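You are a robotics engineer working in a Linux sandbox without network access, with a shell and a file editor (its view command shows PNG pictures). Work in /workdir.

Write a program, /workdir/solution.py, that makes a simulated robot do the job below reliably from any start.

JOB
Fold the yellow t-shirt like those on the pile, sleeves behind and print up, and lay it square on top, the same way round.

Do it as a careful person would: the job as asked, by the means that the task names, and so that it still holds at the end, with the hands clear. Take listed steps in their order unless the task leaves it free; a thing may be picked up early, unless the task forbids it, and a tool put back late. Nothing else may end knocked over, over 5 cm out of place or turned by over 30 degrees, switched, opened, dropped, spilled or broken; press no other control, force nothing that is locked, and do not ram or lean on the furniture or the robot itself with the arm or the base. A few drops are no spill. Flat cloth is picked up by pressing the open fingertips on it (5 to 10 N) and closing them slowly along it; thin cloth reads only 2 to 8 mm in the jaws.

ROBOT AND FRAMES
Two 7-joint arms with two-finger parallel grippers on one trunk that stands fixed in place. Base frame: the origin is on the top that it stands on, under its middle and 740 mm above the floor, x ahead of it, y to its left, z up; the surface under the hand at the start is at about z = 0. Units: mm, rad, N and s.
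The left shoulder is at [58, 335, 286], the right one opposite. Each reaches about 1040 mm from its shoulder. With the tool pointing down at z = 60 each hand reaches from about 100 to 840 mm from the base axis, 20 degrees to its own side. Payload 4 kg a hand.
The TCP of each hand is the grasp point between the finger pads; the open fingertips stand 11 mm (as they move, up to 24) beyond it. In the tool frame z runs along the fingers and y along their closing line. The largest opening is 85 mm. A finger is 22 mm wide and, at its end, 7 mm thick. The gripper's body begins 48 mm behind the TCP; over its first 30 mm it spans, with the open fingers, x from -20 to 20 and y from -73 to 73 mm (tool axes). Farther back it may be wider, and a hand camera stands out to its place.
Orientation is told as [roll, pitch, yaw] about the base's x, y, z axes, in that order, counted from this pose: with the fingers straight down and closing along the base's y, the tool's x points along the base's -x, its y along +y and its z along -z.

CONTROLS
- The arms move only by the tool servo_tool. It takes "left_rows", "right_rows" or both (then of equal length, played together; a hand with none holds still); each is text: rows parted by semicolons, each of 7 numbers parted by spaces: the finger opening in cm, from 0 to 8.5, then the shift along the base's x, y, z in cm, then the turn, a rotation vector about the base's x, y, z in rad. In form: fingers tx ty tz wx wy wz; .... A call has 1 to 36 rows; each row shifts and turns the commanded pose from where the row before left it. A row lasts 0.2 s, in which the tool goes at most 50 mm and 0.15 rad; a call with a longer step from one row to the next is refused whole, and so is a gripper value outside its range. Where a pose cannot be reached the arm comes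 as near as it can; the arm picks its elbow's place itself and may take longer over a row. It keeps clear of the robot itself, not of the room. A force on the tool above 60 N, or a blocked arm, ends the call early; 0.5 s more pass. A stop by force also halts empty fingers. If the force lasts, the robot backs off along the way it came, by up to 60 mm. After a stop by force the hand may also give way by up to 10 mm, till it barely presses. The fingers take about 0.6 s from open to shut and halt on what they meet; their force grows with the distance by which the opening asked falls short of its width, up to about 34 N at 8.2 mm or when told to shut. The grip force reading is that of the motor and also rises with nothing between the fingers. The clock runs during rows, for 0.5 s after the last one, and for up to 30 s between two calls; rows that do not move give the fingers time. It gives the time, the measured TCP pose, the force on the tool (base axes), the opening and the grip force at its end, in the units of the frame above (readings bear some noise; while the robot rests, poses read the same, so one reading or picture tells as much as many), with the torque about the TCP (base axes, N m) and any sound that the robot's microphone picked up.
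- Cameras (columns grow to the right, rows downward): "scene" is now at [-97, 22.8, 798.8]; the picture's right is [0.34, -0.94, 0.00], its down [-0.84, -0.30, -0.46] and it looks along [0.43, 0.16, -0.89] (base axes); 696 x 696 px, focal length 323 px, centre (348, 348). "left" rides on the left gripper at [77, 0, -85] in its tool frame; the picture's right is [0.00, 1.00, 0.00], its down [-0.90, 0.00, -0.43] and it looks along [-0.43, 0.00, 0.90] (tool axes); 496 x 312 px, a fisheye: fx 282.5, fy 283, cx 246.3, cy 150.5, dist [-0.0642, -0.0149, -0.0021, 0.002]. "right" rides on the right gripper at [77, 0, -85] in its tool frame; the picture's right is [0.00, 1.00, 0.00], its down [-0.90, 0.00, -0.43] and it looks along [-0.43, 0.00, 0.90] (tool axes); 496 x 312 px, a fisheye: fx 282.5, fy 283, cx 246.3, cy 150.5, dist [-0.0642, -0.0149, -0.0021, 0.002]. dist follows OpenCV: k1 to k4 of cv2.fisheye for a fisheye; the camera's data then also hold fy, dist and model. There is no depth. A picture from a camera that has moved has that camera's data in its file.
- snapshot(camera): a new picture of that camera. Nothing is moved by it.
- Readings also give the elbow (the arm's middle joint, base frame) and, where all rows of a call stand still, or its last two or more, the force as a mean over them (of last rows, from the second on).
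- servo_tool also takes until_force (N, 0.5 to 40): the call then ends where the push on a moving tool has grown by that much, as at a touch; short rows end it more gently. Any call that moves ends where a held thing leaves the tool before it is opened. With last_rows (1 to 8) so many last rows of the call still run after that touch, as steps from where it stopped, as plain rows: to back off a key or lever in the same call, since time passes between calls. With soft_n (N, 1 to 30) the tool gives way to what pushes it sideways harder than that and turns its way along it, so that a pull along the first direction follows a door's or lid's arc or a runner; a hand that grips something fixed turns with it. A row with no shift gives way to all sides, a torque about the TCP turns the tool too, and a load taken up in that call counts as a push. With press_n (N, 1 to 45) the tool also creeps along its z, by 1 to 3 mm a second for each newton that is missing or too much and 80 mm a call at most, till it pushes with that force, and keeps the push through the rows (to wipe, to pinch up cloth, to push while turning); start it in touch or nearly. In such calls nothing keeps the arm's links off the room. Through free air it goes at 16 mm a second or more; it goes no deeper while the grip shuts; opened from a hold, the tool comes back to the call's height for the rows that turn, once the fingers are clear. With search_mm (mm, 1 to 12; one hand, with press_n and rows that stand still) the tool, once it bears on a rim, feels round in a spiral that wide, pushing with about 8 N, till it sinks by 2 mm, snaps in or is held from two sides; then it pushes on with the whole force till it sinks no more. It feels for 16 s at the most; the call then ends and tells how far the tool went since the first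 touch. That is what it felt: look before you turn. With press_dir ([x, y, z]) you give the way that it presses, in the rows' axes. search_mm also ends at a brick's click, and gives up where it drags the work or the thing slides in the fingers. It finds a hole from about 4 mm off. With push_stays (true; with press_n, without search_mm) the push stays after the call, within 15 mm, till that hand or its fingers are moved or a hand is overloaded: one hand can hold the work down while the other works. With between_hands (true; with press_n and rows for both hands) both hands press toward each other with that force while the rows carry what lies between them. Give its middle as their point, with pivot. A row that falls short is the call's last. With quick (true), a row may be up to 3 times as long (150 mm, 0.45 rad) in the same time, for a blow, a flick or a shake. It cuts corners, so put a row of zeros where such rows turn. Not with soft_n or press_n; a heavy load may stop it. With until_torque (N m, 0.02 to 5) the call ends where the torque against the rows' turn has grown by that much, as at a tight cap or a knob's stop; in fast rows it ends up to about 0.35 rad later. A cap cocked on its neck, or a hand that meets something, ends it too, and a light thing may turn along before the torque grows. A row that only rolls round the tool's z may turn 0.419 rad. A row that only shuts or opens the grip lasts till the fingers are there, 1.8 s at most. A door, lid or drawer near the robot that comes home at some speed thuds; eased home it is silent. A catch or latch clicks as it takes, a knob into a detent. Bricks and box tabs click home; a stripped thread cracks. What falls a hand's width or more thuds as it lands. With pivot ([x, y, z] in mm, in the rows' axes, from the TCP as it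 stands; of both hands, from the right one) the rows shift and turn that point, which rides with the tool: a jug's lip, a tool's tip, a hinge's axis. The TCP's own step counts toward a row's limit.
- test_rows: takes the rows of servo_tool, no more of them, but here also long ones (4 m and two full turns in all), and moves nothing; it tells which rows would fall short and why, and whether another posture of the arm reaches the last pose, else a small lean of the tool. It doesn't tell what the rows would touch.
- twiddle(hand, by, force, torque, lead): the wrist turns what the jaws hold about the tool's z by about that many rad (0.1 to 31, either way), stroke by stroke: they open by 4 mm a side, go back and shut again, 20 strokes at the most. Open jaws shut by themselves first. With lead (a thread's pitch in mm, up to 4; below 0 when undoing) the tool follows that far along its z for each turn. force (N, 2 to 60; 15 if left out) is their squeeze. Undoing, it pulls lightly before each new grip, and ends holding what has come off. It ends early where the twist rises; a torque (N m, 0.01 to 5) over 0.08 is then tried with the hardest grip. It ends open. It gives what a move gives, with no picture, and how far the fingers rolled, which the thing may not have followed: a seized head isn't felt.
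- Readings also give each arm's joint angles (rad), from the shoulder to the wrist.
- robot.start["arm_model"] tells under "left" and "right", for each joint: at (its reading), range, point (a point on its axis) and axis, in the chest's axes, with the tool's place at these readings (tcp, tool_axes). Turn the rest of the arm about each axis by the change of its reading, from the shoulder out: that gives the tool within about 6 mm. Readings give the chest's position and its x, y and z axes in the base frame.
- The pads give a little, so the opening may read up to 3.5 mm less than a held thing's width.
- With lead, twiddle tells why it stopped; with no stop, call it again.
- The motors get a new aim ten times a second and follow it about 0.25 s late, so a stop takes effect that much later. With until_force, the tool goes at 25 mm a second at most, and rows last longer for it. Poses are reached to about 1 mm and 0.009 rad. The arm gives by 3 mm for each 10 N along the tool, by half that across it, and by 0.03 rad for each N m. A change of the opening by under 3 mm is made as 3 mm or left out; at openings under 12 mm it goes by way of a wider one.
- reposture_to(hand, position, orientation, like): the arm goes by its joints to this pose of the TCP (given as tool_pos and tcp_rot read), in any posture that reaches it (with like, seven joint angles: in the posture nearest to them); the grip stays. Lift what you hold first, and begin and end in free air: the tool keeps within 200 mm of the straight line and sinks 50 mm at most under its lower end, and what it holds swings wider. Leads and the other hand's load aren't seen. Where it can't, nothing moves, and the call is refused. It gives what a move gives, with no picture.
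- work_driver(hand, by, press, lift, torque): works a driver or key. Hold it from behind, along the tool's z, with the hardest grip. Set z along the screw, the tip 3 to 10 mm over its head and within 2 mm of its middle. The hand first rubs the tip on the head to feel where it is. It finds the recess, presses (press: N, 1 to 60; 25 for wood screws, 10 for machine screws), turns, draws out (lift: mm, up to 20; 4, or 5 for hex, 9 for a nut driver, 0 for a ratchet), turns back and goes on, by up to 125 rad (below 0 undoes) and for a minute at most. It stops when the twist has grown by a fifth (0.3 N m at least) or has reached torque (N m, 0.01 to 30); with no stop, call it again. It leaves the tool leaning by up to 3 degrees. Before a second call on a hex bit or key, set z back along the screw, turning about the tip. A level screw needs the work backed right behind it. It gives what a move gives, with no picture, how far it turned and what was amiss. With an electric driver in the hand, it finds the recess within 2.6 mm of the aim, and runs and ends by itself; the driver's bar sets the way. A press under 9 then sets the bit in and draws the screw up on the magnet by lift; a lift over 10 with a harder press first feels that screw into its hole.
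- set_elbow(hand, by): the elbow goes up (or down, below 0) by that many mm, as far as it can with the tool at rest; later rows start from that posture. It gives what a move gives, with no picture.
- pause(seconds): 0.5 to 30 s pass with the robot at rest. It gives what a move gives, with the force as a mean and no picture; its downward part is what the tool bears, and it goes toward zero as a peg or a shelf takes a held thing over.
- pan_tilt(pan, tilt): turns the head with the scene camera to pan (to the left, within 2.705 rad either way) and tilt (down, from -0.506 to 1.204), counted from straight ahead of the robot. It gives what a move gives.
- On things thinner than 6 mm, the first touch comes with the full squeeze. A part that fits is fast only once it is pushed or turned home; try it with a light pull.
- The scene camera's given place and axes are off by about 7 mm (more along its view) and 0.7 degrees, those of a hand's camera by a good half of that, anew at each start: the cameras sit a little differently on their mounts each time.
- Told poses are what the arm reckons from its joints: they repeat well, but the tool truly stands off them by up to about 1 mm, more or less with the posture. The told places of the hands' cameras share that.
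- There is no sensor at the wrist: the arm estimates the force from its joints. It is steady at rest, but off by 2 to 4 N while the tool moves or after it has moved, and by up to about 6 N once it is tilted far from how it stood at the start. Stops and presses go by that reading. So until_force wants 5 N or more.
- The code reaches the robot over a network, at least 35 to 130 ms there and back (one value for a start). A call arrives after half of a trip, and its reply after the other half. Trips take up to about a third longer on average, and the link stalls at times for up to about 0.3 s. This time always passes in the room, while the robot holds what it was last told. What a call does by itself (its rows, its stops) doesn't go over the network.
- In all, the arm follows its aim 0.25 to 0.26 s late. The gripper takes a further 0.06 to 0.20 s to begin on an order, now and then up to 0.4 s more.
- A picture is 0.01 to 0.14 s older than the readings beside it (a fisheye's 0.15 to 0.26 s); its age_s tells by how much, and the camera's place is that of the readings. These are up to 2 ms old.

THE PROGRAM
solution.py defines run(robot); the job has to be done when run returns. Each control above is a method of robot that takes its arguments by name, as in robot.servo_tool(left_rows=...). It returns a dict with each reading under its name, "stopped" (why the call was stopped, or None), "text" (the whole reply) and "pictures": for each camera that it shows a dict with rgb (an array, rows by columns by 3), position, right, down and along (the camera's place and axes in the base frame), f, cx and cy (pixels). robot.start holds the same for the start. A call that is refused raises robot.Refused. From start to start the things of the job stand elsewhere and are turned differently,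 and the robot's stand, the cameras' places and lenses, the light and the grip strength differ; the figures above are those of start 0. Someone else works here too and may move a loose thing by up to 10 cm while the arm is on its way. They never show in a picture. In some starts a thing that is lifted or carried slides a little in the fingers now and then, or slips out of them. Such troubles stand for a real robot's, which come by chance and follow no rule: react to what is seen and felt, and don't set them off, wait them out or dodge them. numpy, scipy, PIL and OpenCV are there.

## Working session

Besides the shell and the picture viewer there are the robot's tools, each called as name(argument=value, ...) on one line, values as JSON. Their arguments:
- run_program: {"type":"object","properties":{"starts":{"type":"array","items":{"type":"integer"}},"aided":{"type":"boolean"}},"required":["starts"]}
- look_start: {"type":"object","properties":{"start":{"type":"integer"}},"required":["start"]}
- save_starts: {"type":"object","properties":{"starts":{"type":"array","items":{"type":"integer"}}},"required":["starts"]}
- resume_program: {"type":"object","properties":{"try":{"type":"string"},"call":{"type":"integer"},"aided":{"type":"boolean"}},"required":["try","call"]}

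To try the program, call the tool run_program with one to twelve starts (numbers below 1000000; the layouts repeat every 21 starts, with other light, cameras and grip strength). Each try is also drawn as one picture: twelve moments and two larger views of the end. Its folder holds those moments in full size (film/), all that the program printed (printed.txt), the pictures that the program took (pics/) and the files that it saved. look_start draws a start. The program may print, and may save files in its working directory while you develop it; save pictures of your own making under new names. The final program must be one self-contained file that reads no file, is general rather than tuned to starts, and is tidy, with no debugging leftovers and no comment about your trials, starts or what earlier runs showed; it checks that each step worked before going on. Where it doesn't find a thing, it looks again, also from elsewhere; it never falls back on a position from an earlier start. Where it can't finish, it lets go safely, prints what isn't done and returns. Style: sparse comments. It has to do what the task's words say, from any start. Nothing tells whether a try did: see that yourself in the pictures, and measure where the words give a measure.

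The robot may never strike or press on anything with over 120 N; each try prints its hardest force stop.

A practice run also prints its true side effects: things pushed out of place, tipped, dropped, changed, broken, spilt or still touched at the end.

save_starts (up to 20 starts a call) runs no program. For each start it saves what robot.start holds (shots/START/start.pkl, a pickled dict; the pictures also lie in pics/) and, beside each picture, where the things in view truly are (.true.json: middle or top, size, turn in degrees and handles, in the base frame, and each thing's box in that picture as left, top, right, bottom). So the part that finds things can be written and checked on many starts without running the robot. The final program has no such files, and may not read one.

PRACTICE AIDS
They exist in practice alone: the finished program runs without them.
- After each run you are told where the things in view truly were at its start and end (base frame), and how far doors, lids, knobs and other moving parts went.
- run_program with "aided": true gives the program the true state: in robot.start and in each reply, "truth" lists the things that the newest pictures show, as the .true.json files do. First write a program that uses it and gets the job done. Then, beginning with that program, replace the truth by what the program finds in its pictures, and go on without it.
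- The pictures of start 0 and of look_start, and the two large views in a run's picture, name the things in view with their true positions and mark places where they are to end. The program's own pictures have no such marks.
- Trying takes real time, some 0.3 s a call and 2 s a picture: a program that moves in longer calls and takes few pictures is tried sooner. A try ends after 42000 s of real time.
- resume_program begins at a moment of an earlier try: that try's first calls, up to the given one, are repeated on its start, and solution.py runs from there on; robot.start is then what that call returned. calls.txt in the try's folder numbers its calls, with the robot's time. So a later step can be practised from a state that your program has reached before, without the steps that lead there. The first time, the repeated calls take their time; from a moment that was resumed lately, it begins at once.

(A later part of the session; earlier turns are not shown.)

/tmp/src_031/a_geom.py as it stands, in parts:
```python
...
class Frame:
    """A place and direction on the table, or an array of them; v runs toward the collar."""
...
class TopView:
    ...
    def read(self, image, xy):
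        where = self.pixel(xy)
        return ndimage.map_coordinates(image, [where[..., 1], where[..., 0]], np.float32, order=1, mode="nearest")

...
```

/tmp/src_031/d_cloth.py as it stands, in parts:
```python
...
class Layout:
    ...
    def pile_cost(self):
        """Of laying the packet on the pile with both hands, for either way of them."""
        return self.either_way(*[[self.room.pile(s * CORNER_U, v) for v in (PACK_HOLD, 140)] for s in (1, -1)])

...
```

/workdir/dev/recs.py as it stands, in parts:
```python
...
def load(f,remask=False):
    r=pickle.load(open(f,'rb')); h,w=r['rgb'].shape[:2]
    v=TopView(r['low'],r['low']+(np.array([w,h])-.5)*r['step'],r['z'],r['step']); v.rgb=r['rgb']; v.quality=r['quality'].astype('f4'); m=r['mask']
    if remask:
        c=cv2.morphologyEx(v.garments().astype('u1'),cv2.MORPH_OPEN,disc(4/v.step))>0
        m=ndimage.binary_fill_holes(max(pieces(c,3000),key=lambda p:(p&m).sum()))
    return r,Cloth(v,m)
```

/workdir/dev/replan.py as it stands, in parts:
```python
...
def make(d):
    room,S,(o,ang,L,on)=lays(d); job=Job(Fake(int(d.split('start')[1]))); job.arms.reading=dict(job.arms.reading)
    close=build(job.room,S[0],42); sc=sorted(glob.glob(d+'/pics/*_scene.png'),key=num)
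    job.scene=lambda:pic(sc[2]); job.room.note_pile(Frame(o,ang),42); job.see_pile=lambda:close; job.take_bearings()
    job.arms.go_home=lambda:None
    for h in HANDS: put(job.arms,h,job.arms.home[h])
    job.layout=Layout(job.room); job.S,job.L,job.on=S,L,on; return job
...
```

```bash
cd /workdir && cat src/b_room.py src/d_cloth.py
```

```text
# ---------------------------------------------------------------- the room

MAST = np.array([(0, 0, 20, 54), (0, 0, 90, 32), (0, 0, 150, 32), (0, 0, 210, 32), (5, 0, 270, 34),
                 (-50, 0, 330, 30), (-70, 0, 400, 30), (-85, 0, 470, 30)], float)
BASES = {hand: np.array([(*SHOULDER[hand][:2], z, 52) for z in (30, 95, 160, 225, 286)]) for hand in HANDS}
POSTS = np.array([MAST[0, :2], *(SHOULDER[hand][:2] for hand in HANDS)])


class Room:
    """The table, what stands round it and what lies on it."""

    def __init__(self, pictures):
        view = TopView((-700, -1150), (1100, 1150), 0, 4)
        for picture in pictures:
            view.add(picture)
        red, green = view.colours()
        greenish = (red < -0.12) & (green > 0.08) & (norm(view.xy - (250, 0)) < 400)
        if greenish.sum() < 2000:
            raise Stuck("the table is not in sight")
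        unlike = np.hypot(red - np.median(red[greenish]), green - np.median(green[greenish]))
        felt = opened(unlike < 0.13, 2)
        parts = [part for part in pieces(felt, 600) if np.median(unlike[part]) < 0.075]
        centre, size, turn = cv2.minAreaRect(view.xy[np.any(parts, 0)])
        angle = np.radians(turn) + (size[0] < size[1]) * np.pi / 2
        self.normals = way(angle + np.arange(4) * np.pi / 2)
        self.edges = self.normals @ centre + np.tile([max(size), min(size)], 2) / 2
        corners = cv2.boxPoints((centre, size, turn))
        self.low, self.high = corners.min(0) - 80, corners.max(0) + 80

        # A long side counts as walled unless grey floor shows beyond it; a near wall takes on the felt's green.
        tint = [self.tint_beyond(view, green - red, side) for side in (1, 3)]
        self.open = np.array([False, tint[0] < tint[1] - 0.08, False, tint[1] < tint[0] - 0.08])
        self.walls = self.edges + np.where(self.open, 400, [100, 32, 100, 32])

        bare = ~view.grown(view.quality == 0, 16) & (self.beyond_edge(view.xy).max(-1) < -14)
        for garment in pieces(view.yellow(), 250):
            bare &= ~view.grown(view.hull(view.xy[garment]), 30)
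        coloured = bare & (unlike > 0.3) & (np.hypot(red, green) > 0.3)
        self.clutter = [view.xy[part] for part in pieces(view.grown(coloured, 12), 150)]

        self.map = TopView(self.low - 200, self.high + 200, 0, 10)
        self.pile = None
        self.chart()

    def beyond_edge(self, xy):
        return xy @ self.normals.T - self.edges

    def tint_beyond(self, view, greenness, side):
        band = Frame(self.normals[side] * self.edges[side], heading(self.normals[side]))
        places = band.world(grid(np.arange(-450, 450, 10), np.arange(50, 200, 10)))
        places = places[view.read(view.quality, places) > 0.01]
        return np.median(view.read(greenness, places)) if len(places) > 100 else np.nan

    def note_pile(self, pile, top):
        self.pile, self.pile_top = pile, top
        self.chart()

    def pile_outline(self, margin=0.0):
        side = PACK_HALF_WIDTH + margin
        return self.pile.world([(-side, PACK_FOLD - margin), (side, PACK_FOLD - margin),
                                (side, PACK_TOP + margin), (-side, PACK_TOP + margin)])

    def pile_gap(self, xy):
        """How far places lie outside the pile's edges."""
        middle = (0, (PACK_FOLD + PACK_TOP) / 2)
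        return (np.abs(self.pile.local(xy) - middle) - (PACK_HALF_WIDTH, (PACK_TOP - PACK_FOLD) / 2)).max(-1)

    def chart(self):
        """Maps of how high things stand, and of what it costs to lay, pinch, carry and heap cloth at a place."""
        xy = self.map.xy
        taken = (norm(xy[..., None, :] - POSTS) < (58, 50, 50)).any(-1)
        self.height = np.full(taken.shape, -50.0, np.float32)
        things = [(points, 25) for points in self.clutter]
        if self.pile is not None:
            things.append((self.pile_outline(3), self.pile_top))
        for points, top in things:
            taken |= self.map.hull(points)
            self.height[self.map.grown(self.map.hull(points), 25)] = top
        room, beyond = self.map.distance(taken), self.beyond_edge(xy)
        self.cloth_cost = (over(32 - room, 20) + over(70 - xy[..., 0], 90)
                           + over(beyond - np.where(self.open, 5, -15), np.where(self.open, 50, 18)).sum(-1))
        self.pinch_cost = over(70 - room, 22) + over(beyond + np.where(self.open, 15, 45), 20).sum(-1)
        self.fall_cost = over(beyond[..., self.walls - self.edges > 60] + 110, 45).sum(-1)
        self.heap_cost = (self.fall_cost + over(170 - room, 35) + over(beyond.max(-1) + 150, 35)
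                          + over(200 - xy[..., 0], 40))

    def lookup(self, table, xy):
        where = np.clip(np.round(self.map.pixel(xy)).astype(int), 0, np.array(table.shape[1::-1]) - 1)
        return table[where[..., 1], where[..., 0]]

    def intrusion(self, balls):
        """How far an arm reaches into the margin kept from the walls and the table top."""
        (x, y, z), radii = np.moveaxis(balls[..., :MOVING - 1, :], -1, 0), BALL_RADII[:MOVING - 1]
        walls = np.max([x * a + y * b - wall for (a, b), wall in zip(self.normals, self.walls)], 0)
        margins = radii + 42 * (np.arange(MOVING - 1) == ELBOW)
        return np.maximum((walls + margins).max(-1), (radii + 25 - z)[..., 2:].max(-1))

    def widen_margin(self, balls):
        """Takes the wall nearest to a blocked arm to be nearer still."""
        depth = (balls[:MOVING, :2] @ self.normals.T - self.walls + BALL_RADII[:MOVING, None]).max(0)
        if depth.max() > -60:
            self.walls[depth.argmax()] += min(depth.max(), 0) - 15

    def pose_cost(self, hand, p, balls):
        fixed, gripper = np.vstack([MAST, BASES[OTHER[hand]]]), balls[..., :PALM, :]
        sunk = self.lookup(self.height, gripper[..., :2]) + BALL_RADII[:PALM] - gripper[..., 2]
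        from_body = np.minimum(clearance(balls, fixed[:, :3], fixed[:, 3]),
                               clearance(balls, BASES[hand][:, :3], BASES[hand][:, 3], WRIST))
        return (joint_cost(hand, p, balls) + over(self.intrusion(balls), 4) + over(sunk.max(-1) + 6, 3)
                + over(28 - from_body, 3))


# ---------------------------------------------------------------- the pile

def pack_match(view, yellow, centre, angles):
    """How well the outline of a folded shirt round this print fits, for each angle."""
    half = along_line(PACK_OUTLINE, 6)
    out = -perp(unit(np.gradient(half, axis=0)))
    rim, out = (np.vstack([part, part * (-1, 1)]) for part in (half, out))
    frames = Frame(centre, angles[:, None])
    return np.mean([np.sign(-d) * view.read(yellow, frames.world(rim + d * out)).mean(1)
                    for d in (-12, -7, -4, -1.5, 1.5, 4, 7, 12)], 0) * 2


def find_packs(view):
    """Folded shirts with their print up, as (match, frame at the print, least width of the print)."""
    yellow, found = view.garments().astype(np.float32), []
    for ring in pieces(closed(view.blue(), 5 / view.step), 1200 / view.step ** 2):
        hull = cv2.convexHull(view.xy[ring])
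        moments = cv2.moments(hull)
        if not 0.8 < np.sqrt(moments["m00"] / np.pi) / PRINT_RADIUS < 1.3:
            continue
        centre = np.array([moments["m10"], moments["m01"]]) / moments["m00"]
        angles = np.radians(np.arange(0, 360, 0.5))
        match = ndimage.gaussian_filter1d(pack_match(view, yellow, centre, angles), 3, mode="wrap")
        width = np.ptp(way(angles) @ hull[:, 0].T, axis=1).min()
        found.append((match.max(), Frame(centre, angles[match.argmax()]), width))
    return sorted(found, key=lambda pack: -pack[0])


def find_neck(view, frame):
    """The back of the neck of a folded shirt whose print is at this frame's origin."""
    tries, dark = grid(np.arange(-8, 9, 2), np.arange(-15, 8, 1.5), np.arange(-0.4, 0.41, 0.02)), view.seams()

    def darkness(lines):
        half = np.vstack([along_line(line, 3) for line in lines])
        marks = np.vstack([half, half * (-1, 1)]) + tries[:, None, :2]
        return view.read(dark, Frame(frame.origin, frame.angle + tries[:, 2:]).world(marks)).sum(1)

    best = tries[np.argmax(darkness(COLLAR_SEAMS) - 0.5 * darkness(COLLAR_RIBS))]
    return Frame(frame.origin, frame.angle + best[2]).world(PACK_OUTLINE[-1] + best[:2])


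# ---------------------------------------------------------------- the shirt

class Cloth:
    """The loose shirt as seen from above."""

    def __init__(self, view, mask):
        self.view, self.mask = view, mask
        self.gap = view.distance(mask)
        self.points = view.xy[mask][::5].astype(float)
        self.centre = self.points.mean(0)
        self.face_up = (view.blue() & mask).sum() * view.step ** 2 > 400
        contour = max(cv2.findContours(mask.astype(np.uint8), cv2.RETR_EXTERNAL, cv2.CHAIN_APPROX_NONE)[0], key=len)
        contour = contour[::1 if cv2.contourArea(contour, True) > 0 else -1, 0] * view.step + view.low
        contour = ndimage.gaussian_filter1d(contour, 2, axis=0, mode="wrap")
        self.rim = along_line(np.vstack([contour, contour[:1]]), 3)
        ahead, behind = np.roll(self.rim, -9, 0) - self.rim, self.rim - np.roll(self.rim, 9, 0)
        self.bend = wrap(heading(ahead) - heading(behind))
        self.out = -perp(unit(unit(ahead) + unit(behind)))
        peaks = self.bend == ndimage.maximum_filter1d(self.bend, 17, mode="wrap")
        self.corners = np.flatnonzero(peaks & (self.bend > 0.5))

    def stretch(self, first, last):
        """The outline from one index to another, anticlockwise."""
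        return self.rim[(first + np.arange((last - first) % len(self.rim) + 1)) % len(self.rim)]

    def slimness(self, corner, radius):
        """Near 1 for a narrow tip that sticks out, near 0 on a straight edge."""
        inside = (norm(self.points - self.rim[corner]) < radius).sum() * 5 * self.view.step ** 2
        return 1 - 2 * inside / (np.pi * radius ** 2)

    def reach(self, frame, u=None, v=None, side=1, width=8.0):
        """How far the cloth goes to one side along the line with this u, or with this v."""
        uv = frame.local(self.points)
        across, along = (uv[:, 0] - u, uv[:, 1]) if v is None else (uv[:, 1] - v, uv[:, 0])
        along = side * along[np.abs(across) < width]
        if len(along) < 10:
            raise Setback("the shirt is not where it should be")
        return side * np.partition(along, -3)[-3]

    def fit(self, frame, marks):
        """The frame moved so that these (u, v) lie on the outline, and how far off each of them is."""
        middle = marks.mean(0)

        def moved(x):
            turned = Frame((0, 0), frame.angle + x[2] / 200)
            return Frame(frame(*middle) + x[:2] - turned(*middle), turned.angle)

        def misses(x):
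            return self.view.read(self.gap, moved(x).world(marks)).astype(float)

        x = optimize.least_squares(misses, np.zeros(3), lambda at: optimize.approx_fprime(at, misses, 0.7),
                                   loss="soft_l1", f_scale=5).x
        return moved(x), misses(x)

    def hem(self):
        """The frame at the middle of the hem and the hem's width, if both its corners show."""
        found = []
        for first, last in itertools.permutations(self.corners, 2):
            a, b = self.rim[first], self.rim[last]
            width, inward = norm(b - a), perp(unit(b - a))
            if not 265 < width < 342 or np.abs(dot(self.stretch(first, last) - a, inward)).max() > 23:
                continue
            sides = [self.rim[(corner + step * 35) % len(self.rim)] - self.rim[corner]
                     for corner, step in ((first, -1), (last, 1))]
            squares = dot(np.array(sides), inward) / 105
            if squares.min() > 0.66 and squares.mean() > 0.81:
                found.append((squares.min() - abs(width - 305) / 200, Frame((a + b) / 2, heading(inward)), width))
        return max(found, key=lambda hem: hem[0])[1:] if found else None

    def flat_frame(self, hem, width, leeway):
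        """The shirt's frame if it lies spread out, else None; with a leeway of 1 it has to lie well."""
        frame, misses = self.fit(hem, outline_marks(HALF_WIDTH, HALF_WIDTH))
        u, v = frame.local(self.points).T
        if np.abs(misses + 2).max() > 9 * leeway or np.abs(u[v < 200]).max(initial=0) > HALF_WIDTH + 20:
            return None
        sleeve = min(self.reach(frame, v=300, side=side, width=35) * side for side in (-1, 1))
        lengths = self.lower_edge(frame, (-120, 0, 120))
        return frame if max((218 - sleeve) / 30, (330 - width) / 36, np.abs(lengths + 4).max() / 11) < leeway else None

    def strip_frame(self, frame):
        """The frame moved onto the middle line between the long creases, and turned part way to the collar."""
        heights = np.arange(170, 390, 30)
        for _ in range(2):
            slope, offset = np.polyfit(heights, self.sides(frame, heights).mean(0), 1)
            frame = Frame(frame(offset, 0), frame.angle + np.arctan(slope))
        shifts = grid(np.arange(-30, 31, 2), np.arange(-40, 41, 2))
        misses = self.view.read(self.gap, frame.world(outline_marks(86, 86) + shifts[:, None]))
        aside, ahead = shifts[np.minimum(np.abs(misses), 8).sum(1).argmin()]
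        turned = Frame(frame(0, HALF_FOLD + ahead), frame.angle + 0.4 * aside / (LENGTH - HALF_FOLD))
        return Frame(turned(0, -HALF_FOLD), turned.angle)

    def sides(self, frame, heights):
        """The u of the outline at these v, for the lower side and for the upper one."""
        return np.array([[self.reach(frame, v=v, side=side) for v in heights] for side in (-1, 1)])

    def lower_edge(self, frame, across):
        return np.array([self.reach(frame, u=u, side=-1) for u in across])


def outline_marks(minus, plus):
    """Points of the sides, shoulders and collar that show while the shirt spans u from -minus to plus."""
    top = along_line(HALF_OUTLINE[5:], 10)
    marks = []
    for side, span in ((-1, minus), (1, plus)):
        half = [(u, v) for u, v in top if u < span - 18]
        if span == HALF_WIDTH:
            half += [(HALF_WIDTH + v / 52, v) for v in np.arange(45, 230, 15)]
        marks.append(np.array(half) * (side, 1))
    return np.vstack(marks)


# ---------------------------------------------------------------- choosing where to lay the shirt

HEM_LINE, SLEEVE_LINE, HALF_FOLD, HEM_GOAL, CORNER_U = 75.0, 90.0, 216.0, 388.0, 60.0
HEM_HOLD, HEM_HANG, PACK_HOLD = 16.0, 412.0, -50.0


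def crease_line(heights):
    """How far from the middle the long creases are to run."""
    return np.interp(heights, (20, 305), (HEM_LINE, SLEEVE_LINE))


class Layout:
    """Quick estimates of how well the hands can work at places, for many places at once."""

    def __init__(self, room):
        self.room = room
        cells = room.map.xy[1::3, 1::3]
        near = room.beyond_edge(cells).max(-1) < 180
        leans = LEANS[(np.round(LEANS / 0.125) % 2 == 0).all(1)]
        self.tables, tops = {}, cv2.dilate(room.height, disc(3))
        for hand, z in itertools.product(HANDS, (10, 440)):
            poses = np.zeros((near.sum(), len(leans), 7), np.float32)
            poses[..., :2], poses[..., 4:6] = cells[near][:, None], leans
            poses[..., 2] = np.maximum(z, room.lookup(tops, cells[near]) + 10)[:, None]
            poses[..., 3] = azimuth(hand, poses)
            balls = arm_balls(hand, poses).astype(np.float32)
            balls[..., CAMERA, :] = balls[..., PALM, None, :]
            table = np.full(near.shape, 60.0)
            cost = room.pose_cost(hand, poses, balls) + (4 if z < 100 else 1) * norm(leans) ** 2
            table[near] = np.minimum(cost.min(1), 60)
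            table = cv2.GaussianBlur(cv2.resize(table, room.map.quality.shape[::-1]), (0, 0), 1.3)
            self.tables[hand, z < 100] = table + 0.3 * ((norm(room.map.xy - SHOULDER[hand][:2]) - 450) / 150) ** 2
        places = grid(*(np.arange(low, high, 20) for low, high in zip(room.low, room.high)))
        places = places[room.lookup(np.minimum(self.tables["left", True], self.tables["right", True]), places) < 8]
        places = places[room.beyond_edge(places).max(-1) < 0]
        angles = heading(room.normals[0]) + np.arange(24) * np.pi / 12
        self.spots = Frame(np.repeat(places, len(angles), 0), np.tile(angles, len(places)))

    def hand_cost(self, hand, xy, low=True):
        return self.room.lookup(self.tables[hand, low], xy)

    def pinch_cost(self, *places):
        return sum(self.room.lookup(self.room.pinch_cost, xy) for xy in places)

    def fall_cost(self, *places):
        return sum(self.room.lookup(self.room.fall_cost, xy) for xy in places)

    def cloth_cost(self, frames, outline):
        outline = np.asarray(outline, float)
        rim = along_line(np.vstack([outline, outline[:1]]), 45)
        inner = (rim[::3] + outline.mean(0)) / 2
        return sum(self.room.lookup(self.room.cloth_cost, frames(u, v)) for u, v in np.vstack([rim, inner]))

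    def pair_cost(self, left, right, low=True):
        a, b = SHOULDER["left"][:2], SHOULDER["right"][:2]
        gap = np.minimum(gap_to_segment(left, b, right), gap_to_segment(right, a, left))
        crossed = ((dot(perp(left - a), b - a) * dot(perp(left - a), right - a) < 0)
                   & (dot(perp(right - b), a - b) * dot(perp(right - b), left - b) < 0))
        # Hands that are close together have to turn their cameras away from each other.
        wound = sum(np.minimum(over(np.abs(wrap(heading(own - other) - azimuth(hand, own))) - 2.3, 0.25), 5)
                    for hand, own, other in (("left", left, right), ("right", right, left)))
        return (self.hand_cost("left", left, low) + self.hand_cost("right", right, low)
                + over(135 - np.where(crossed, -30, gap), 28) + wound * (norm(left - right) < 170))

    def either_way(self, first, second):
        """Costs of two runs of places with the left hand on the first, and with it on the second."""
        return np.array([sum(map(self.pair_cost, a, b)) for a, b in ((first, second), (second, first))])

    def pile_cost(self):
        """Of laying the packet on the pile with both hands, for either way of them."""
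        return self.either_way(*[[self.room.pile(s * CORNER_U, v) for v in (PACK_HOLD, 140)] for s in (1, -1)])

    def place_cost(self, f):
        """Of a shirt lying in this frame, to be pinched there and turned to the pile's direction."""
        return (self.cloth_cost(f, OUTLINE) + 1.5 * wrap(f.angle - self.room.pile.angle - np.pi) ** 2
                + sum(self.pinch_cost(f(s * 145, 25), f(s * 195, 295), f(s * CORNER_U, -10)) for s in (-1, 1)))

    def folding_cost(self, f, two_handed):
        """Of the hands' work on a shirt that lies face down in this frame."""
        cost = self.either_way(*[[f(s * CORNER_U, 20), f(s * CORNER_U, HEM_GOAL)] for s in (-1, 1)]).min(0)
        for s in (-1, 1):
            cost = cost + self.either_way([f(s * 135, 25), f(s * 40, 25)], [f(s * 190, 295), f(-s * 10, 295)]).min(0)
        if two_handed:
            here, there = self.either_way(*[[f(s * CORNER_U, HALF_FOLD + 20)] for s in (-1, 1)]), self.pile_cost()
            return cost + np.minimum(*(2 * a + b for a, b in zip(here, there - there.min())))
        places = f(0, HALF_FOLD + 20), self.room.pile(0, PACK_HOLD), self.room.pile(0, PACK_TOP)
        return cost + np.minimum(*(sum(self.hand_cost(hand, xy) for xy in places) for hand in HANDS))

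    def lay_cost(self, sides, half, length):
        """Of drawing the cloth out at each spot, with the hands on these sides of it."""
        f = self.spots
        cost = self.fall_cost(f(0, length + 45)) * (1.0 if len(sides) == 1 else 0.15)
        hanging = f(-half - 30, length + 45), f(half + 30, length + 45)
        cost = cost + sum(over(90 - gap_to_segment(post, *hanging), 14) for post in POSTS)
        for v, low in ((-20, True), (length + 45, False)):
            places = {hand: f(side * half, v) for hand, side in sides.items()}
            cost = cost + (self.pair_cost(places["left"], places["right"], low) if len(sides) == 2
                           else sum(self.hand_cost(hand, xy, low) for hand, xy in places.items()))
        return cost

    def hem_lay_cost(self):
        return np.minimum(*(self.lay_cost(dict(zip(HANDS, signs)), HALF_WIDTH - HEM_HOLD, HEM_HANG)
                            for signs in ((1, -1), (-1, 1))))

    def near(self, spot, distance):
        return (norm(self.spots.origin - spot.origin) < distance) & (np.abs(wrap(self.spots.angle - spot.angle)) < 0.3)

    def best_spots(self, cost, count, apart=50):
        """Indices of the cheapest spots that are unlike each other."""
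        for _ in range(count):
            best = cost.argmin()
            yield best
            cost = np.where(self.near(self.spots[best], apart), np.inf, cost)
```

```bash
cd /workdir && cat dev/replan.py; echo ----; cat dev/harn.py; echo ----; cat dev/spy.py; ls shots | tr '\n' ' '
```

```text
# re-plans the folds of a final-build try from its pictures
_n=__name__; __name__='x'
exec(open('/workdir/dev/replay.py').read()); __name__=_n
import copy
from scipy.spatial.transform import Rotation as Rot
class Fake:
    class Refused(Exception): pass
    def __init__(s,n): s.start=pickle.load(open(f'/workdir/shots/{n}/start.pkl','rb'))
    def test_rows(s,**k): return dict(text='ok')
def put(arms,h,p):
    r=arms.reading; x,y,z=tool_axes(p); r[h+'_tool_pos']=p[:3]-TIP*z; goal=np.array([x,y,z]); r[h+'_tcp_rot']=Rot.from_matrix(goal.T@np.diag([-1,1,-1.])).as_euler('xyz')
    C=arms.chains[h]; b=arm_balls(h,p); out=azimuth(h,b[WRIST]); tilt=np.arcsin(dot(b[ELBOW,:2]-SHOULDER[h][:2],way(out))/UPPER_ARM); q=np.array([SENSE[h]*out,tilt,0,1.5,0,1.4,SENSE[h]*(p[3]-out)])
    for k in range(10):
        P,X,T=C.place(q); m=np.r_[(r[h+'_tool_pos']-P[-1])/1000,np.cross(T,goal).sum(0)/2]; J=np.c_[np.cross(X,P[-1]-P[:-1])/1000,X]; q=q+J@np.linalg.solve(J.T@J+1e-4*np.eye(6),m)
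    r[h+'_joint angles']=list(q); r[h+'_elbow']=C.place(q)[0][3]
def make(d):
    room,S,(o,ang,L,on)=lays(d); job=Job(Fake(int(d.split('start')[1]))); job.arms.reading=dict(job.arms.reading)
    close=build(job.room,S[0],42); sc=sorted(glob.glob(d+'/pics/*_scene.png'),key=num)
    job.scene=lambda:pic(sc[2]); job.room.note_pile(Frame(o,ang),42); job.see_pile=lambda:close; job.take_bearings()
    job.arms.go_home=lambda:None
    for h in HANDS: put(job.arms,h,job.arms.home[h])
    job.layout=Layout(job.room); job.S,job.L,job.on=S,L,on; return job
def cloth_at(job,j,z=4):
    room=job.room; v=TopView(room.low,room.high,z,1.25); v.on_felt=room.beyond_edge(v.xy).max(-1)<-4
    for k,f in enumerate(job.S[j]):
        c=pic(f)
        if not k: c['position']=c['position']+job.scene_shift
        fresh=v.add(c,1 if k else .2); foot,eye=room.pile_outline(9),c['position']; top=eye[:2]+(foot-eye[:2])*(eye[2]-z)/(eye[2]-42); v.behind_pile[fresh]=v.hull([*foot,*top])[fresh]
    m=job.shirt_mask(v); return None if m is None else Cloth(v,m)
def tell(plan,F,full=False):
    if plan is None: return print('   none')
    for h,p in plan.paths.items():
        g=plan.errand[h][0]; st=p[:,STAGE]; i=np.flatnonzero(st==PINCH)[0]; e=np.flatnonzero(st==CARRY)[-1]; r=np.flatnonzero(st==RELEASE)
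        l=lambda k:np.array([p[k,4:6]@F.u,p[k,4:6]@F.v]).round(2).tolist(); sk=(p[i,3]-heading(perp(g.out))+np.pi/2)%np.pi-np.pi/2
        print(f'   {h[0]} c{plan.cost:.0f} at {F.local(g.at).round()} skew {sk:.2f} lean',l(i),'end',F.local(p[e,:2]).round(),l(e),'rel',*[l(k) for k in r])
        if full:
            for k in range(i,r[-1]+3): print('        ',int(st[k]),F.local(p[k,:2]).round(),p[k,2].round(),l(k))
if __name__=='__main__':
  for a in sys.argv[1:]:
    for d in sorted(glob.glob(f'/workdir/runs/{a}')):
        job=make(d)
        for i in job.L:
            try:
                c=cloth_at(job,i-5); F=c.flat_frame(*c.hem(),2); c1=cloth_at(job,i-4); F,_=c1.fit(F,outline_marks(SLEEVE_LINE,HALF_WIDTH)); c2=cloth_at(job,i-3); F=c2.strip_frame(F)
            except Exception as e: print('skip',e); continue
            print(d[-4:],num(job.S[i-2][0]),F.origin,round(np.degrees(F.angle))); tell(choose_plan(job.arms,job.half_folds(c2,F),5),F)
----
# python3 -i style harness: exec(open('dev/harn.py').read()); job=make(n)
import sys,os
os.environ['OMP_NUM_THREADS']='1'; os.environ['OPENBLAS_NUM_THREADS']='1'
def make(n):
    src=open('/workdir/dev/sim.py').read().replace("n=int(sys.argv[1])",f"n={n}").replace("M['run'](Mock(n))","")
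    g={}; exec(src,g); globals().update({k:v for k,v in g.items() if not k.startswith('__')})
    job=Job(Spy(Mock(n))); job.take_bearings(); job.arms.go_home(); job.layout=Layout(job.room); return job
----


# ======== dev only
import os, re, time, pickle, traceback
LOG=open('log.txt','w',buffering=1); T0=time.time(); S={'n':0,'truth':None,'k':0,'t':0}
np.set_printoptions(precision=1,suppress=True,linewidth=200)
def log(*a): print(*a,file=LOG)
def variant(): return int(re.search(r'start(\d+)',os.getcwd()).group(1))//21
class Spy:
    def __init__(s,r): s.r=r; s.start=r.start; s.Refused=r.Refused; s.arms=None; s.note(r.start)
    def note(s,o):
        for t in o.get('truth') or []:
            if 'souvenir' in t['name']: S['truth']=t
            elif 'folded' in t['name'] and t['centre'][2]>20: S['pile']=t
    def __getattr__(s,n):
        def f(**k):
            try: o=getattr(s.r,n)(**k)
            except s.Refused as e: log('  REFUSED',n,str(e)[:200]); raise
            S['n']+=1; s.note(o)
            if n=='test_rows':
                S['text']=o['text']
                if 'fall short' in o['text']: log(f"  [{S['n']}] test:",re.sub(r'row \d+(, \d+)+','rows',o['text'])[:300].replace('\n',' / '))
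            elif n=='reposture_to': log(f"  [{S['n']}] repos {k['hand']} q3 {s.arms.joints(k['hand'])[2]:.2f} -> {o[k['hand']+'_joint angles'][2]:.2f}",o['stopped'] or '')
            elif n=='servo_tool':
                S['t']=o['time']; d=''
                if s.arms:
                    s.arms.reading=o
                    for h in HANDS:
                        if h+'_rows' in k:
                            p=s.arms.pose(h); e=norm(arm_balls(h,p)[ELBOW]-o[h+'_elbow'])
                            d+=f" {h[0]}:{p[:3].round().astype(int)} y{p[3]-azimuth(h,p):.1f} q7 {o[h+'_joint angles'][6]:.1f} l{p[4:6]} el{e:.0f} w{o[h+'_width']} F{norm(np.array(o[h+'_wrist_force'])):.0f}"
                rows=max(v.count(';')+1 for a,v in k.items() if a.endswith('_rows'))
                log(f"  [{S['n']}] t={o['time']} ({time.time()-T0:.0f}) {rows}{'q' if k.get('quick') else 'p' if k.get('press_n') else ''}"+d,('STOPPED '+str(o['stopped'])) if o['stopped'] else '')
            return o
        return f
def wrap_(owner,name,before=None,after=None):
    f=getattr(owner,name) if not isinstance(owner,dict) else owner[name]
    def g(*a,**k):
        if before: before(*a,**k)
        t=time.process_time()
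        try: r=f(*a,**k)
        except (ValueError,IndexError,cv2.error) as e:
            if not getattr(e,'told',0): log(traceback.format_exc()); e.told=1
            raise
        except (Setback,Stuck) as e:
            if not getattr(e,'told',0): log('!!',name,type(e).__name__,e); e.told=1
            raise
        S['cpu']=time.process_time()-t
        if after: after(r,*a,**k)
        return r
    if isinstance(owner,dict): owner[name]=g
    else: setattr(owner,name,g)
def keep(view,name,centre,mask=None):
    S['k']+=1; c=view.pixel(centre).astype(int); R=280
    lo=np.maximum(c-R,0); sl=np.s_[lo[1]:lo[1]+2*R,lo[0]:lo[0]+2*R]
    S['last']=f"{S['k']:02d}_{name}"
    S['rec']=dict(rgb=view.rgb[sl],quality=view.quality[sl].astype('f2'),mask=None if mask is None else mask[sl],low=view.low+lo*view.step,step=view.step,z=view.z,truth=S['truth'],pile=S.get('pile'),call=S['n'],marks=[])
    save()
def save(): pickle.dump(S['rec'],open(S['last']+'.pkl','wb'))
def saw_shirt(c,job,*a):
    keep(c.view,'shirt',c.centre,c.mask); t=S['truth']
    log(f"SHIRT {S['last']} call {S['n']} t={S['t']} centre {c.centre} area {c.mask.sum()*c.view.step**2/1000:.0f} up {c.face_up}",*( [np.array(t[k]).astype(int).tolist() for k in('own_corners','neck')]+[t['top_z']] if t else []))
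def saw_pile(v,job):
    if v is None: return log('PILE not found')
    p=job.room.pile; t=S.get('pile'); m=find_packs(v)[0]
    if job.planned_for is None: keep(v,'pile',p.origin)
    log(f"PILE {p(0,36)} {np.degrees(p.angle):.1f} match {m[0]:.2f} r {m[2]:.1f}",*([ 'off',p.local(np.array(t['centre'][:2])),round(np.degrees(wrap(np.radians(t['yaw']+90)-p.angle)),1)] if t else []))
def planned(r,arms,*a,**k):
    costs=np.minimum(S.pop('costs',[]),999).round().astype(int)
    if S.get('dry'): return S['dry'].append(('x' if r is None else f'{r.cost:.0f}')+'!'*S.pop('nos',0))
    if r is None: return log('PLAN none',costs)
    log(f"PLAN call {S['n']} cpu {S['cpu']:.1f}",*[f"{h[0]} {g.at} -> {rt[-5][:2]} maxlean {norm(r.paths[h][:,4:6]).max():.2f}" for h,(g,rt) in r.errand.items()],'costs',r.cost.round(),costs)
    if 'rec' in S: S['rec']['marks']+=[(h,g.at,g.out,rt[-5][:2]) for h,(g,rt) in r.errand.items()]; save()
def tested(ok,arms,paths):
    if ok: return
    S['nos']=S.get('nos',0)+1; S['k2']=S.get('k2',0)+1
    if S['k2']<60: pickle.dump((paths,{h:arms.joints(h) for h in HANDS},S.get('text')),open(f"no{S['k2']:02d}.pk",'wb'))
wrap_(Arms,'in_reach',after=tested)
G=globals()
wrap_(Job,'see_shirt',after=saw_shirt); wrap_(Job,'see_pile',after=saw_pile); wrap_(G,'choose_plan',after=planned)
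wrap_(G,'choose_plan',before=lambda *a,**k:S.update(costs=[]))
wrap_(Arms,'joined',after=lambda r,*a:S.setdefault('costs',[]).append(r[0]))
wrap_(Job,'take_bearings',after=lambda r,j:log('ROOM',j.room.edges,j.room.open*1,'shift',j.scene_shift,'home',*[h[:2] for h in j.arms.home.values()],f"cpu {S['cpu']:.1f}"))
wrap_(Job,'hauls',before=lambda c,o,l:log('==',{450:'t1',340:'t2'}.get(l,'hem'),'call',S['n'],'\nLAY',*[f"{x[0]:.1f}:{x[3].origin.round()}@{np.degrees(wrap(x[3].angle)):.0f}" for x in o[:3]]))
Job.hauls=staticmethod(Job.hauls)
for n_ in('fold','side_folds','half_folds','stackings','pat'): wrap_(Job,n_,before=lambda *a,n_=n_,**k:S.get('dry') or log('==',n_,'call',S['n']))
def rehearsed(r,job,c,f,lim):
    log('SPOT' if S.get('choosing') else '== can',f"{r:.0f}/{min(lim,999):.0f}",f.origin.round(),f"@{np.degrees(wrap(f.angle)):.0f} place {job.layout.place_cost(f):.0f}",*S.pop('dry')[1:],f"cpu {S['cpu']:.0f}")
wrap_(Job,'rehearse',before=lambda *a:S.update(dry=[''],nos=0),after=rehearsed)
wrap_(Job,'choose_spots',before=lambda *a:S.update(choosing=1),after=lambda *a:(S.update(choosing=0),log('CHOSEN cpu',round(S['cpu']),'two',a[1].two_handed,'pile cost',a[1].layout.pile_cost())))
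wrap_(Cloth,'fit',after=lambda r,*a:log('  fit',r[0].origin,f"{np.degrees(r[0].angle):.1f} miss {r[1].min():.0f}..{r[1].max():.0f}"))
_init=Arms.__init__
def _i(s,r): _init(s,r); r.arms=s
Arms.__init__=_i
def last_look(job):
    p=job.room.pile
    v=job.survey(lambda v:p.world(grid(np.arange(-120,121,30),np.arange(-100,171,30))),56,380,3); keep(v,'end',p(0,36))
    S['rec']['frame']=(p.origin,p.angle); save(); log('END',S['truth'])
wrap_(Job,'survey',after=lambda v,*a,**k:S.update(view=v))
def judged(r,job,before):
    p=job.room.pile; v=S['view']; keep(v,'end',p(0,36),v.footprint(p.origin)); S['rec']['frame']=(p.origin,p.angle); S['rec']['before']=before.xy[before.footprint(p.origin)][::1]; save()
    t=S['truth']; q=S.get('pile'); d=''
    if t and q:
        f=Frame(q['centre'][:2],np.radians(q['yaw']+90)); loc=lambda k:f.local(np.array(t[k])[...,:2]).round().astype(int).tolist()
        d=f"box {loc('corners')} own {loc('own_corners')} neck {loc('neck')} top {t['top_z']}"
    log(f"== RESULT {S['last']} fault {r:.2f}",p.local(job.laid_at.origin),round(np.degrees(wrap(job.laid_at.angle-p.angle)),1),d)
wrap_(Job,'fault',after=judged)
wrap_(G,'carry_out'); wrap_(Job,'take_off',before=lambda *a:log('== O call',S['n']))
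def too_long(*a):
    if time.time()-T0>LIMIT: raise Stuck('dev time limit')
LIMIT=6500
wrap_(Job,'watch_pile',before=too_long); wrap_(Job,'step')
_run=run
def run(robot):
    try: _run(Spy(robot))
    except Exception as e: log(traceback.format_exc()); print('CRASH',repr(e)[:200])
    log('DONE t',S['t'],'real',round(time.time()-T0))
0 1 10 1000 1001 1002 1003 1004 1005 1006 1007 1008 1009 1010 1011 11 12 13 14 15 16 17 18 19 2 3 4 5 6 7 8 9 
```

save_starts(starts=[1016])

```text
shots/1016: start.pkl, pics/000_scene.true.json, pics/000_right.true.json, pics/000_left.true.json
```

```bash
cd /workdir && cat > /tmp/p8.py <<'E'
import os; os.environ['OMP_NUM_THREADS']='1'; os.environ['OPENBLAS_NUM_THREADS']='1'
__name__='y'
exec(open('/workdir/dev/replan.py').read())
np.set_printoptions(precision=1,suppress=True,linewidth=200)
job=make('/workdir/runs/031_start1016'); room=job.room; P=room.pile
print('pile',P.origin,P(0,36),np.degrees(P.angle),'edges',room.edges,room.normals.round(2).tolist(),'walls',room.walls)
print([ (c.min(0),c.max(0)) for c in room.clutter])
L=job.layout
for du in range(260,-1,-30):
    row=[]
    for dv in range(0,330,30):
        room.pile=Frame(P(du,dv),P.angle); row.append(L.pile_cost().min())
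    print(du,np.array(row).round().astype(int))
room.pile=P
for d in sorted(glob.glob('/workdir/runs/028_*')):
    j=make(d); print(d[-4:],j.room.pile(0,36),round(np.degrees(j.room.pile.angle)),j.layout.pile_cost())
E
timeout 550 python3 /tmp/p8.py; python3 - <<'E'
import json
for t in json.load(open('/workdir/shots/1006/pics/000_scene.true.json')) if 1 else []:
    print(t)
E
```

```text
pile [  35.8 -533.7] [  70.2 -544.5] 342.5 edges [366.  84. 826. 580.] [[0.0, 1.0], [-1.0, 0.0], [-0.0, -1.0], [1.0, -0.0]] walls [466. 484. 926. 612.]
[(array([ 496., -666.], dtype=float32), array([ 576., -506.], dtype=float32)), (array([ 508., -822.], dtype=float32), array([ 576., -694.], dtype=float32))]
260 [68 67 45 12  7  6  5  5  5  5  5]
230 [62 68 43 14  8  6  6  5  6  6  6]
200 [51 59 32 14  9  8  7  6  6  7  7]
170 [82 76 47 21 11  9  8  8  8  8  8]
140 [93 89 66 29 14 11 10  9  9  9 10]
110 [95 91 72 31 17 13 12 11 11 11 12]
80 [94 97 62 30 20 16 14 13 13 13 14]
50 [86 77 59 31 23 19 17 16 16 16 18]
20 [88 80 56 33 25 22 20 19 20 20 24]
1000 [ 258.8 -132. ] 346 [ 7.9 70.2]
1001 [304.8 383.4] 164 [62.6 21.4]
1002 [294.5 518.9] 169 [73.4 32.3]
1003 [ 174.3 -145.3] 2 [16.3 70.9]
1004 [290.1 401.7] 197 [78.2  7.9]
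1005 [292. 409.] 180 [78.3 16.3]
1006 [ 243.5 -508.2] 336 [12.1 84.6]
1007 [ 250.8 -176.7] 360 [ 9.  71.2]
1008 [260.9 441.5] 188 [80.6 19.5]
1009 [ 257.3 -114.2] 333 [ 7.4 57.5]
1010 [244.3 -78. ] 20 [10.6 54.7]
1011 [ 412.5 -429.1] 73 [53.7 24.7]
time_s
things
```

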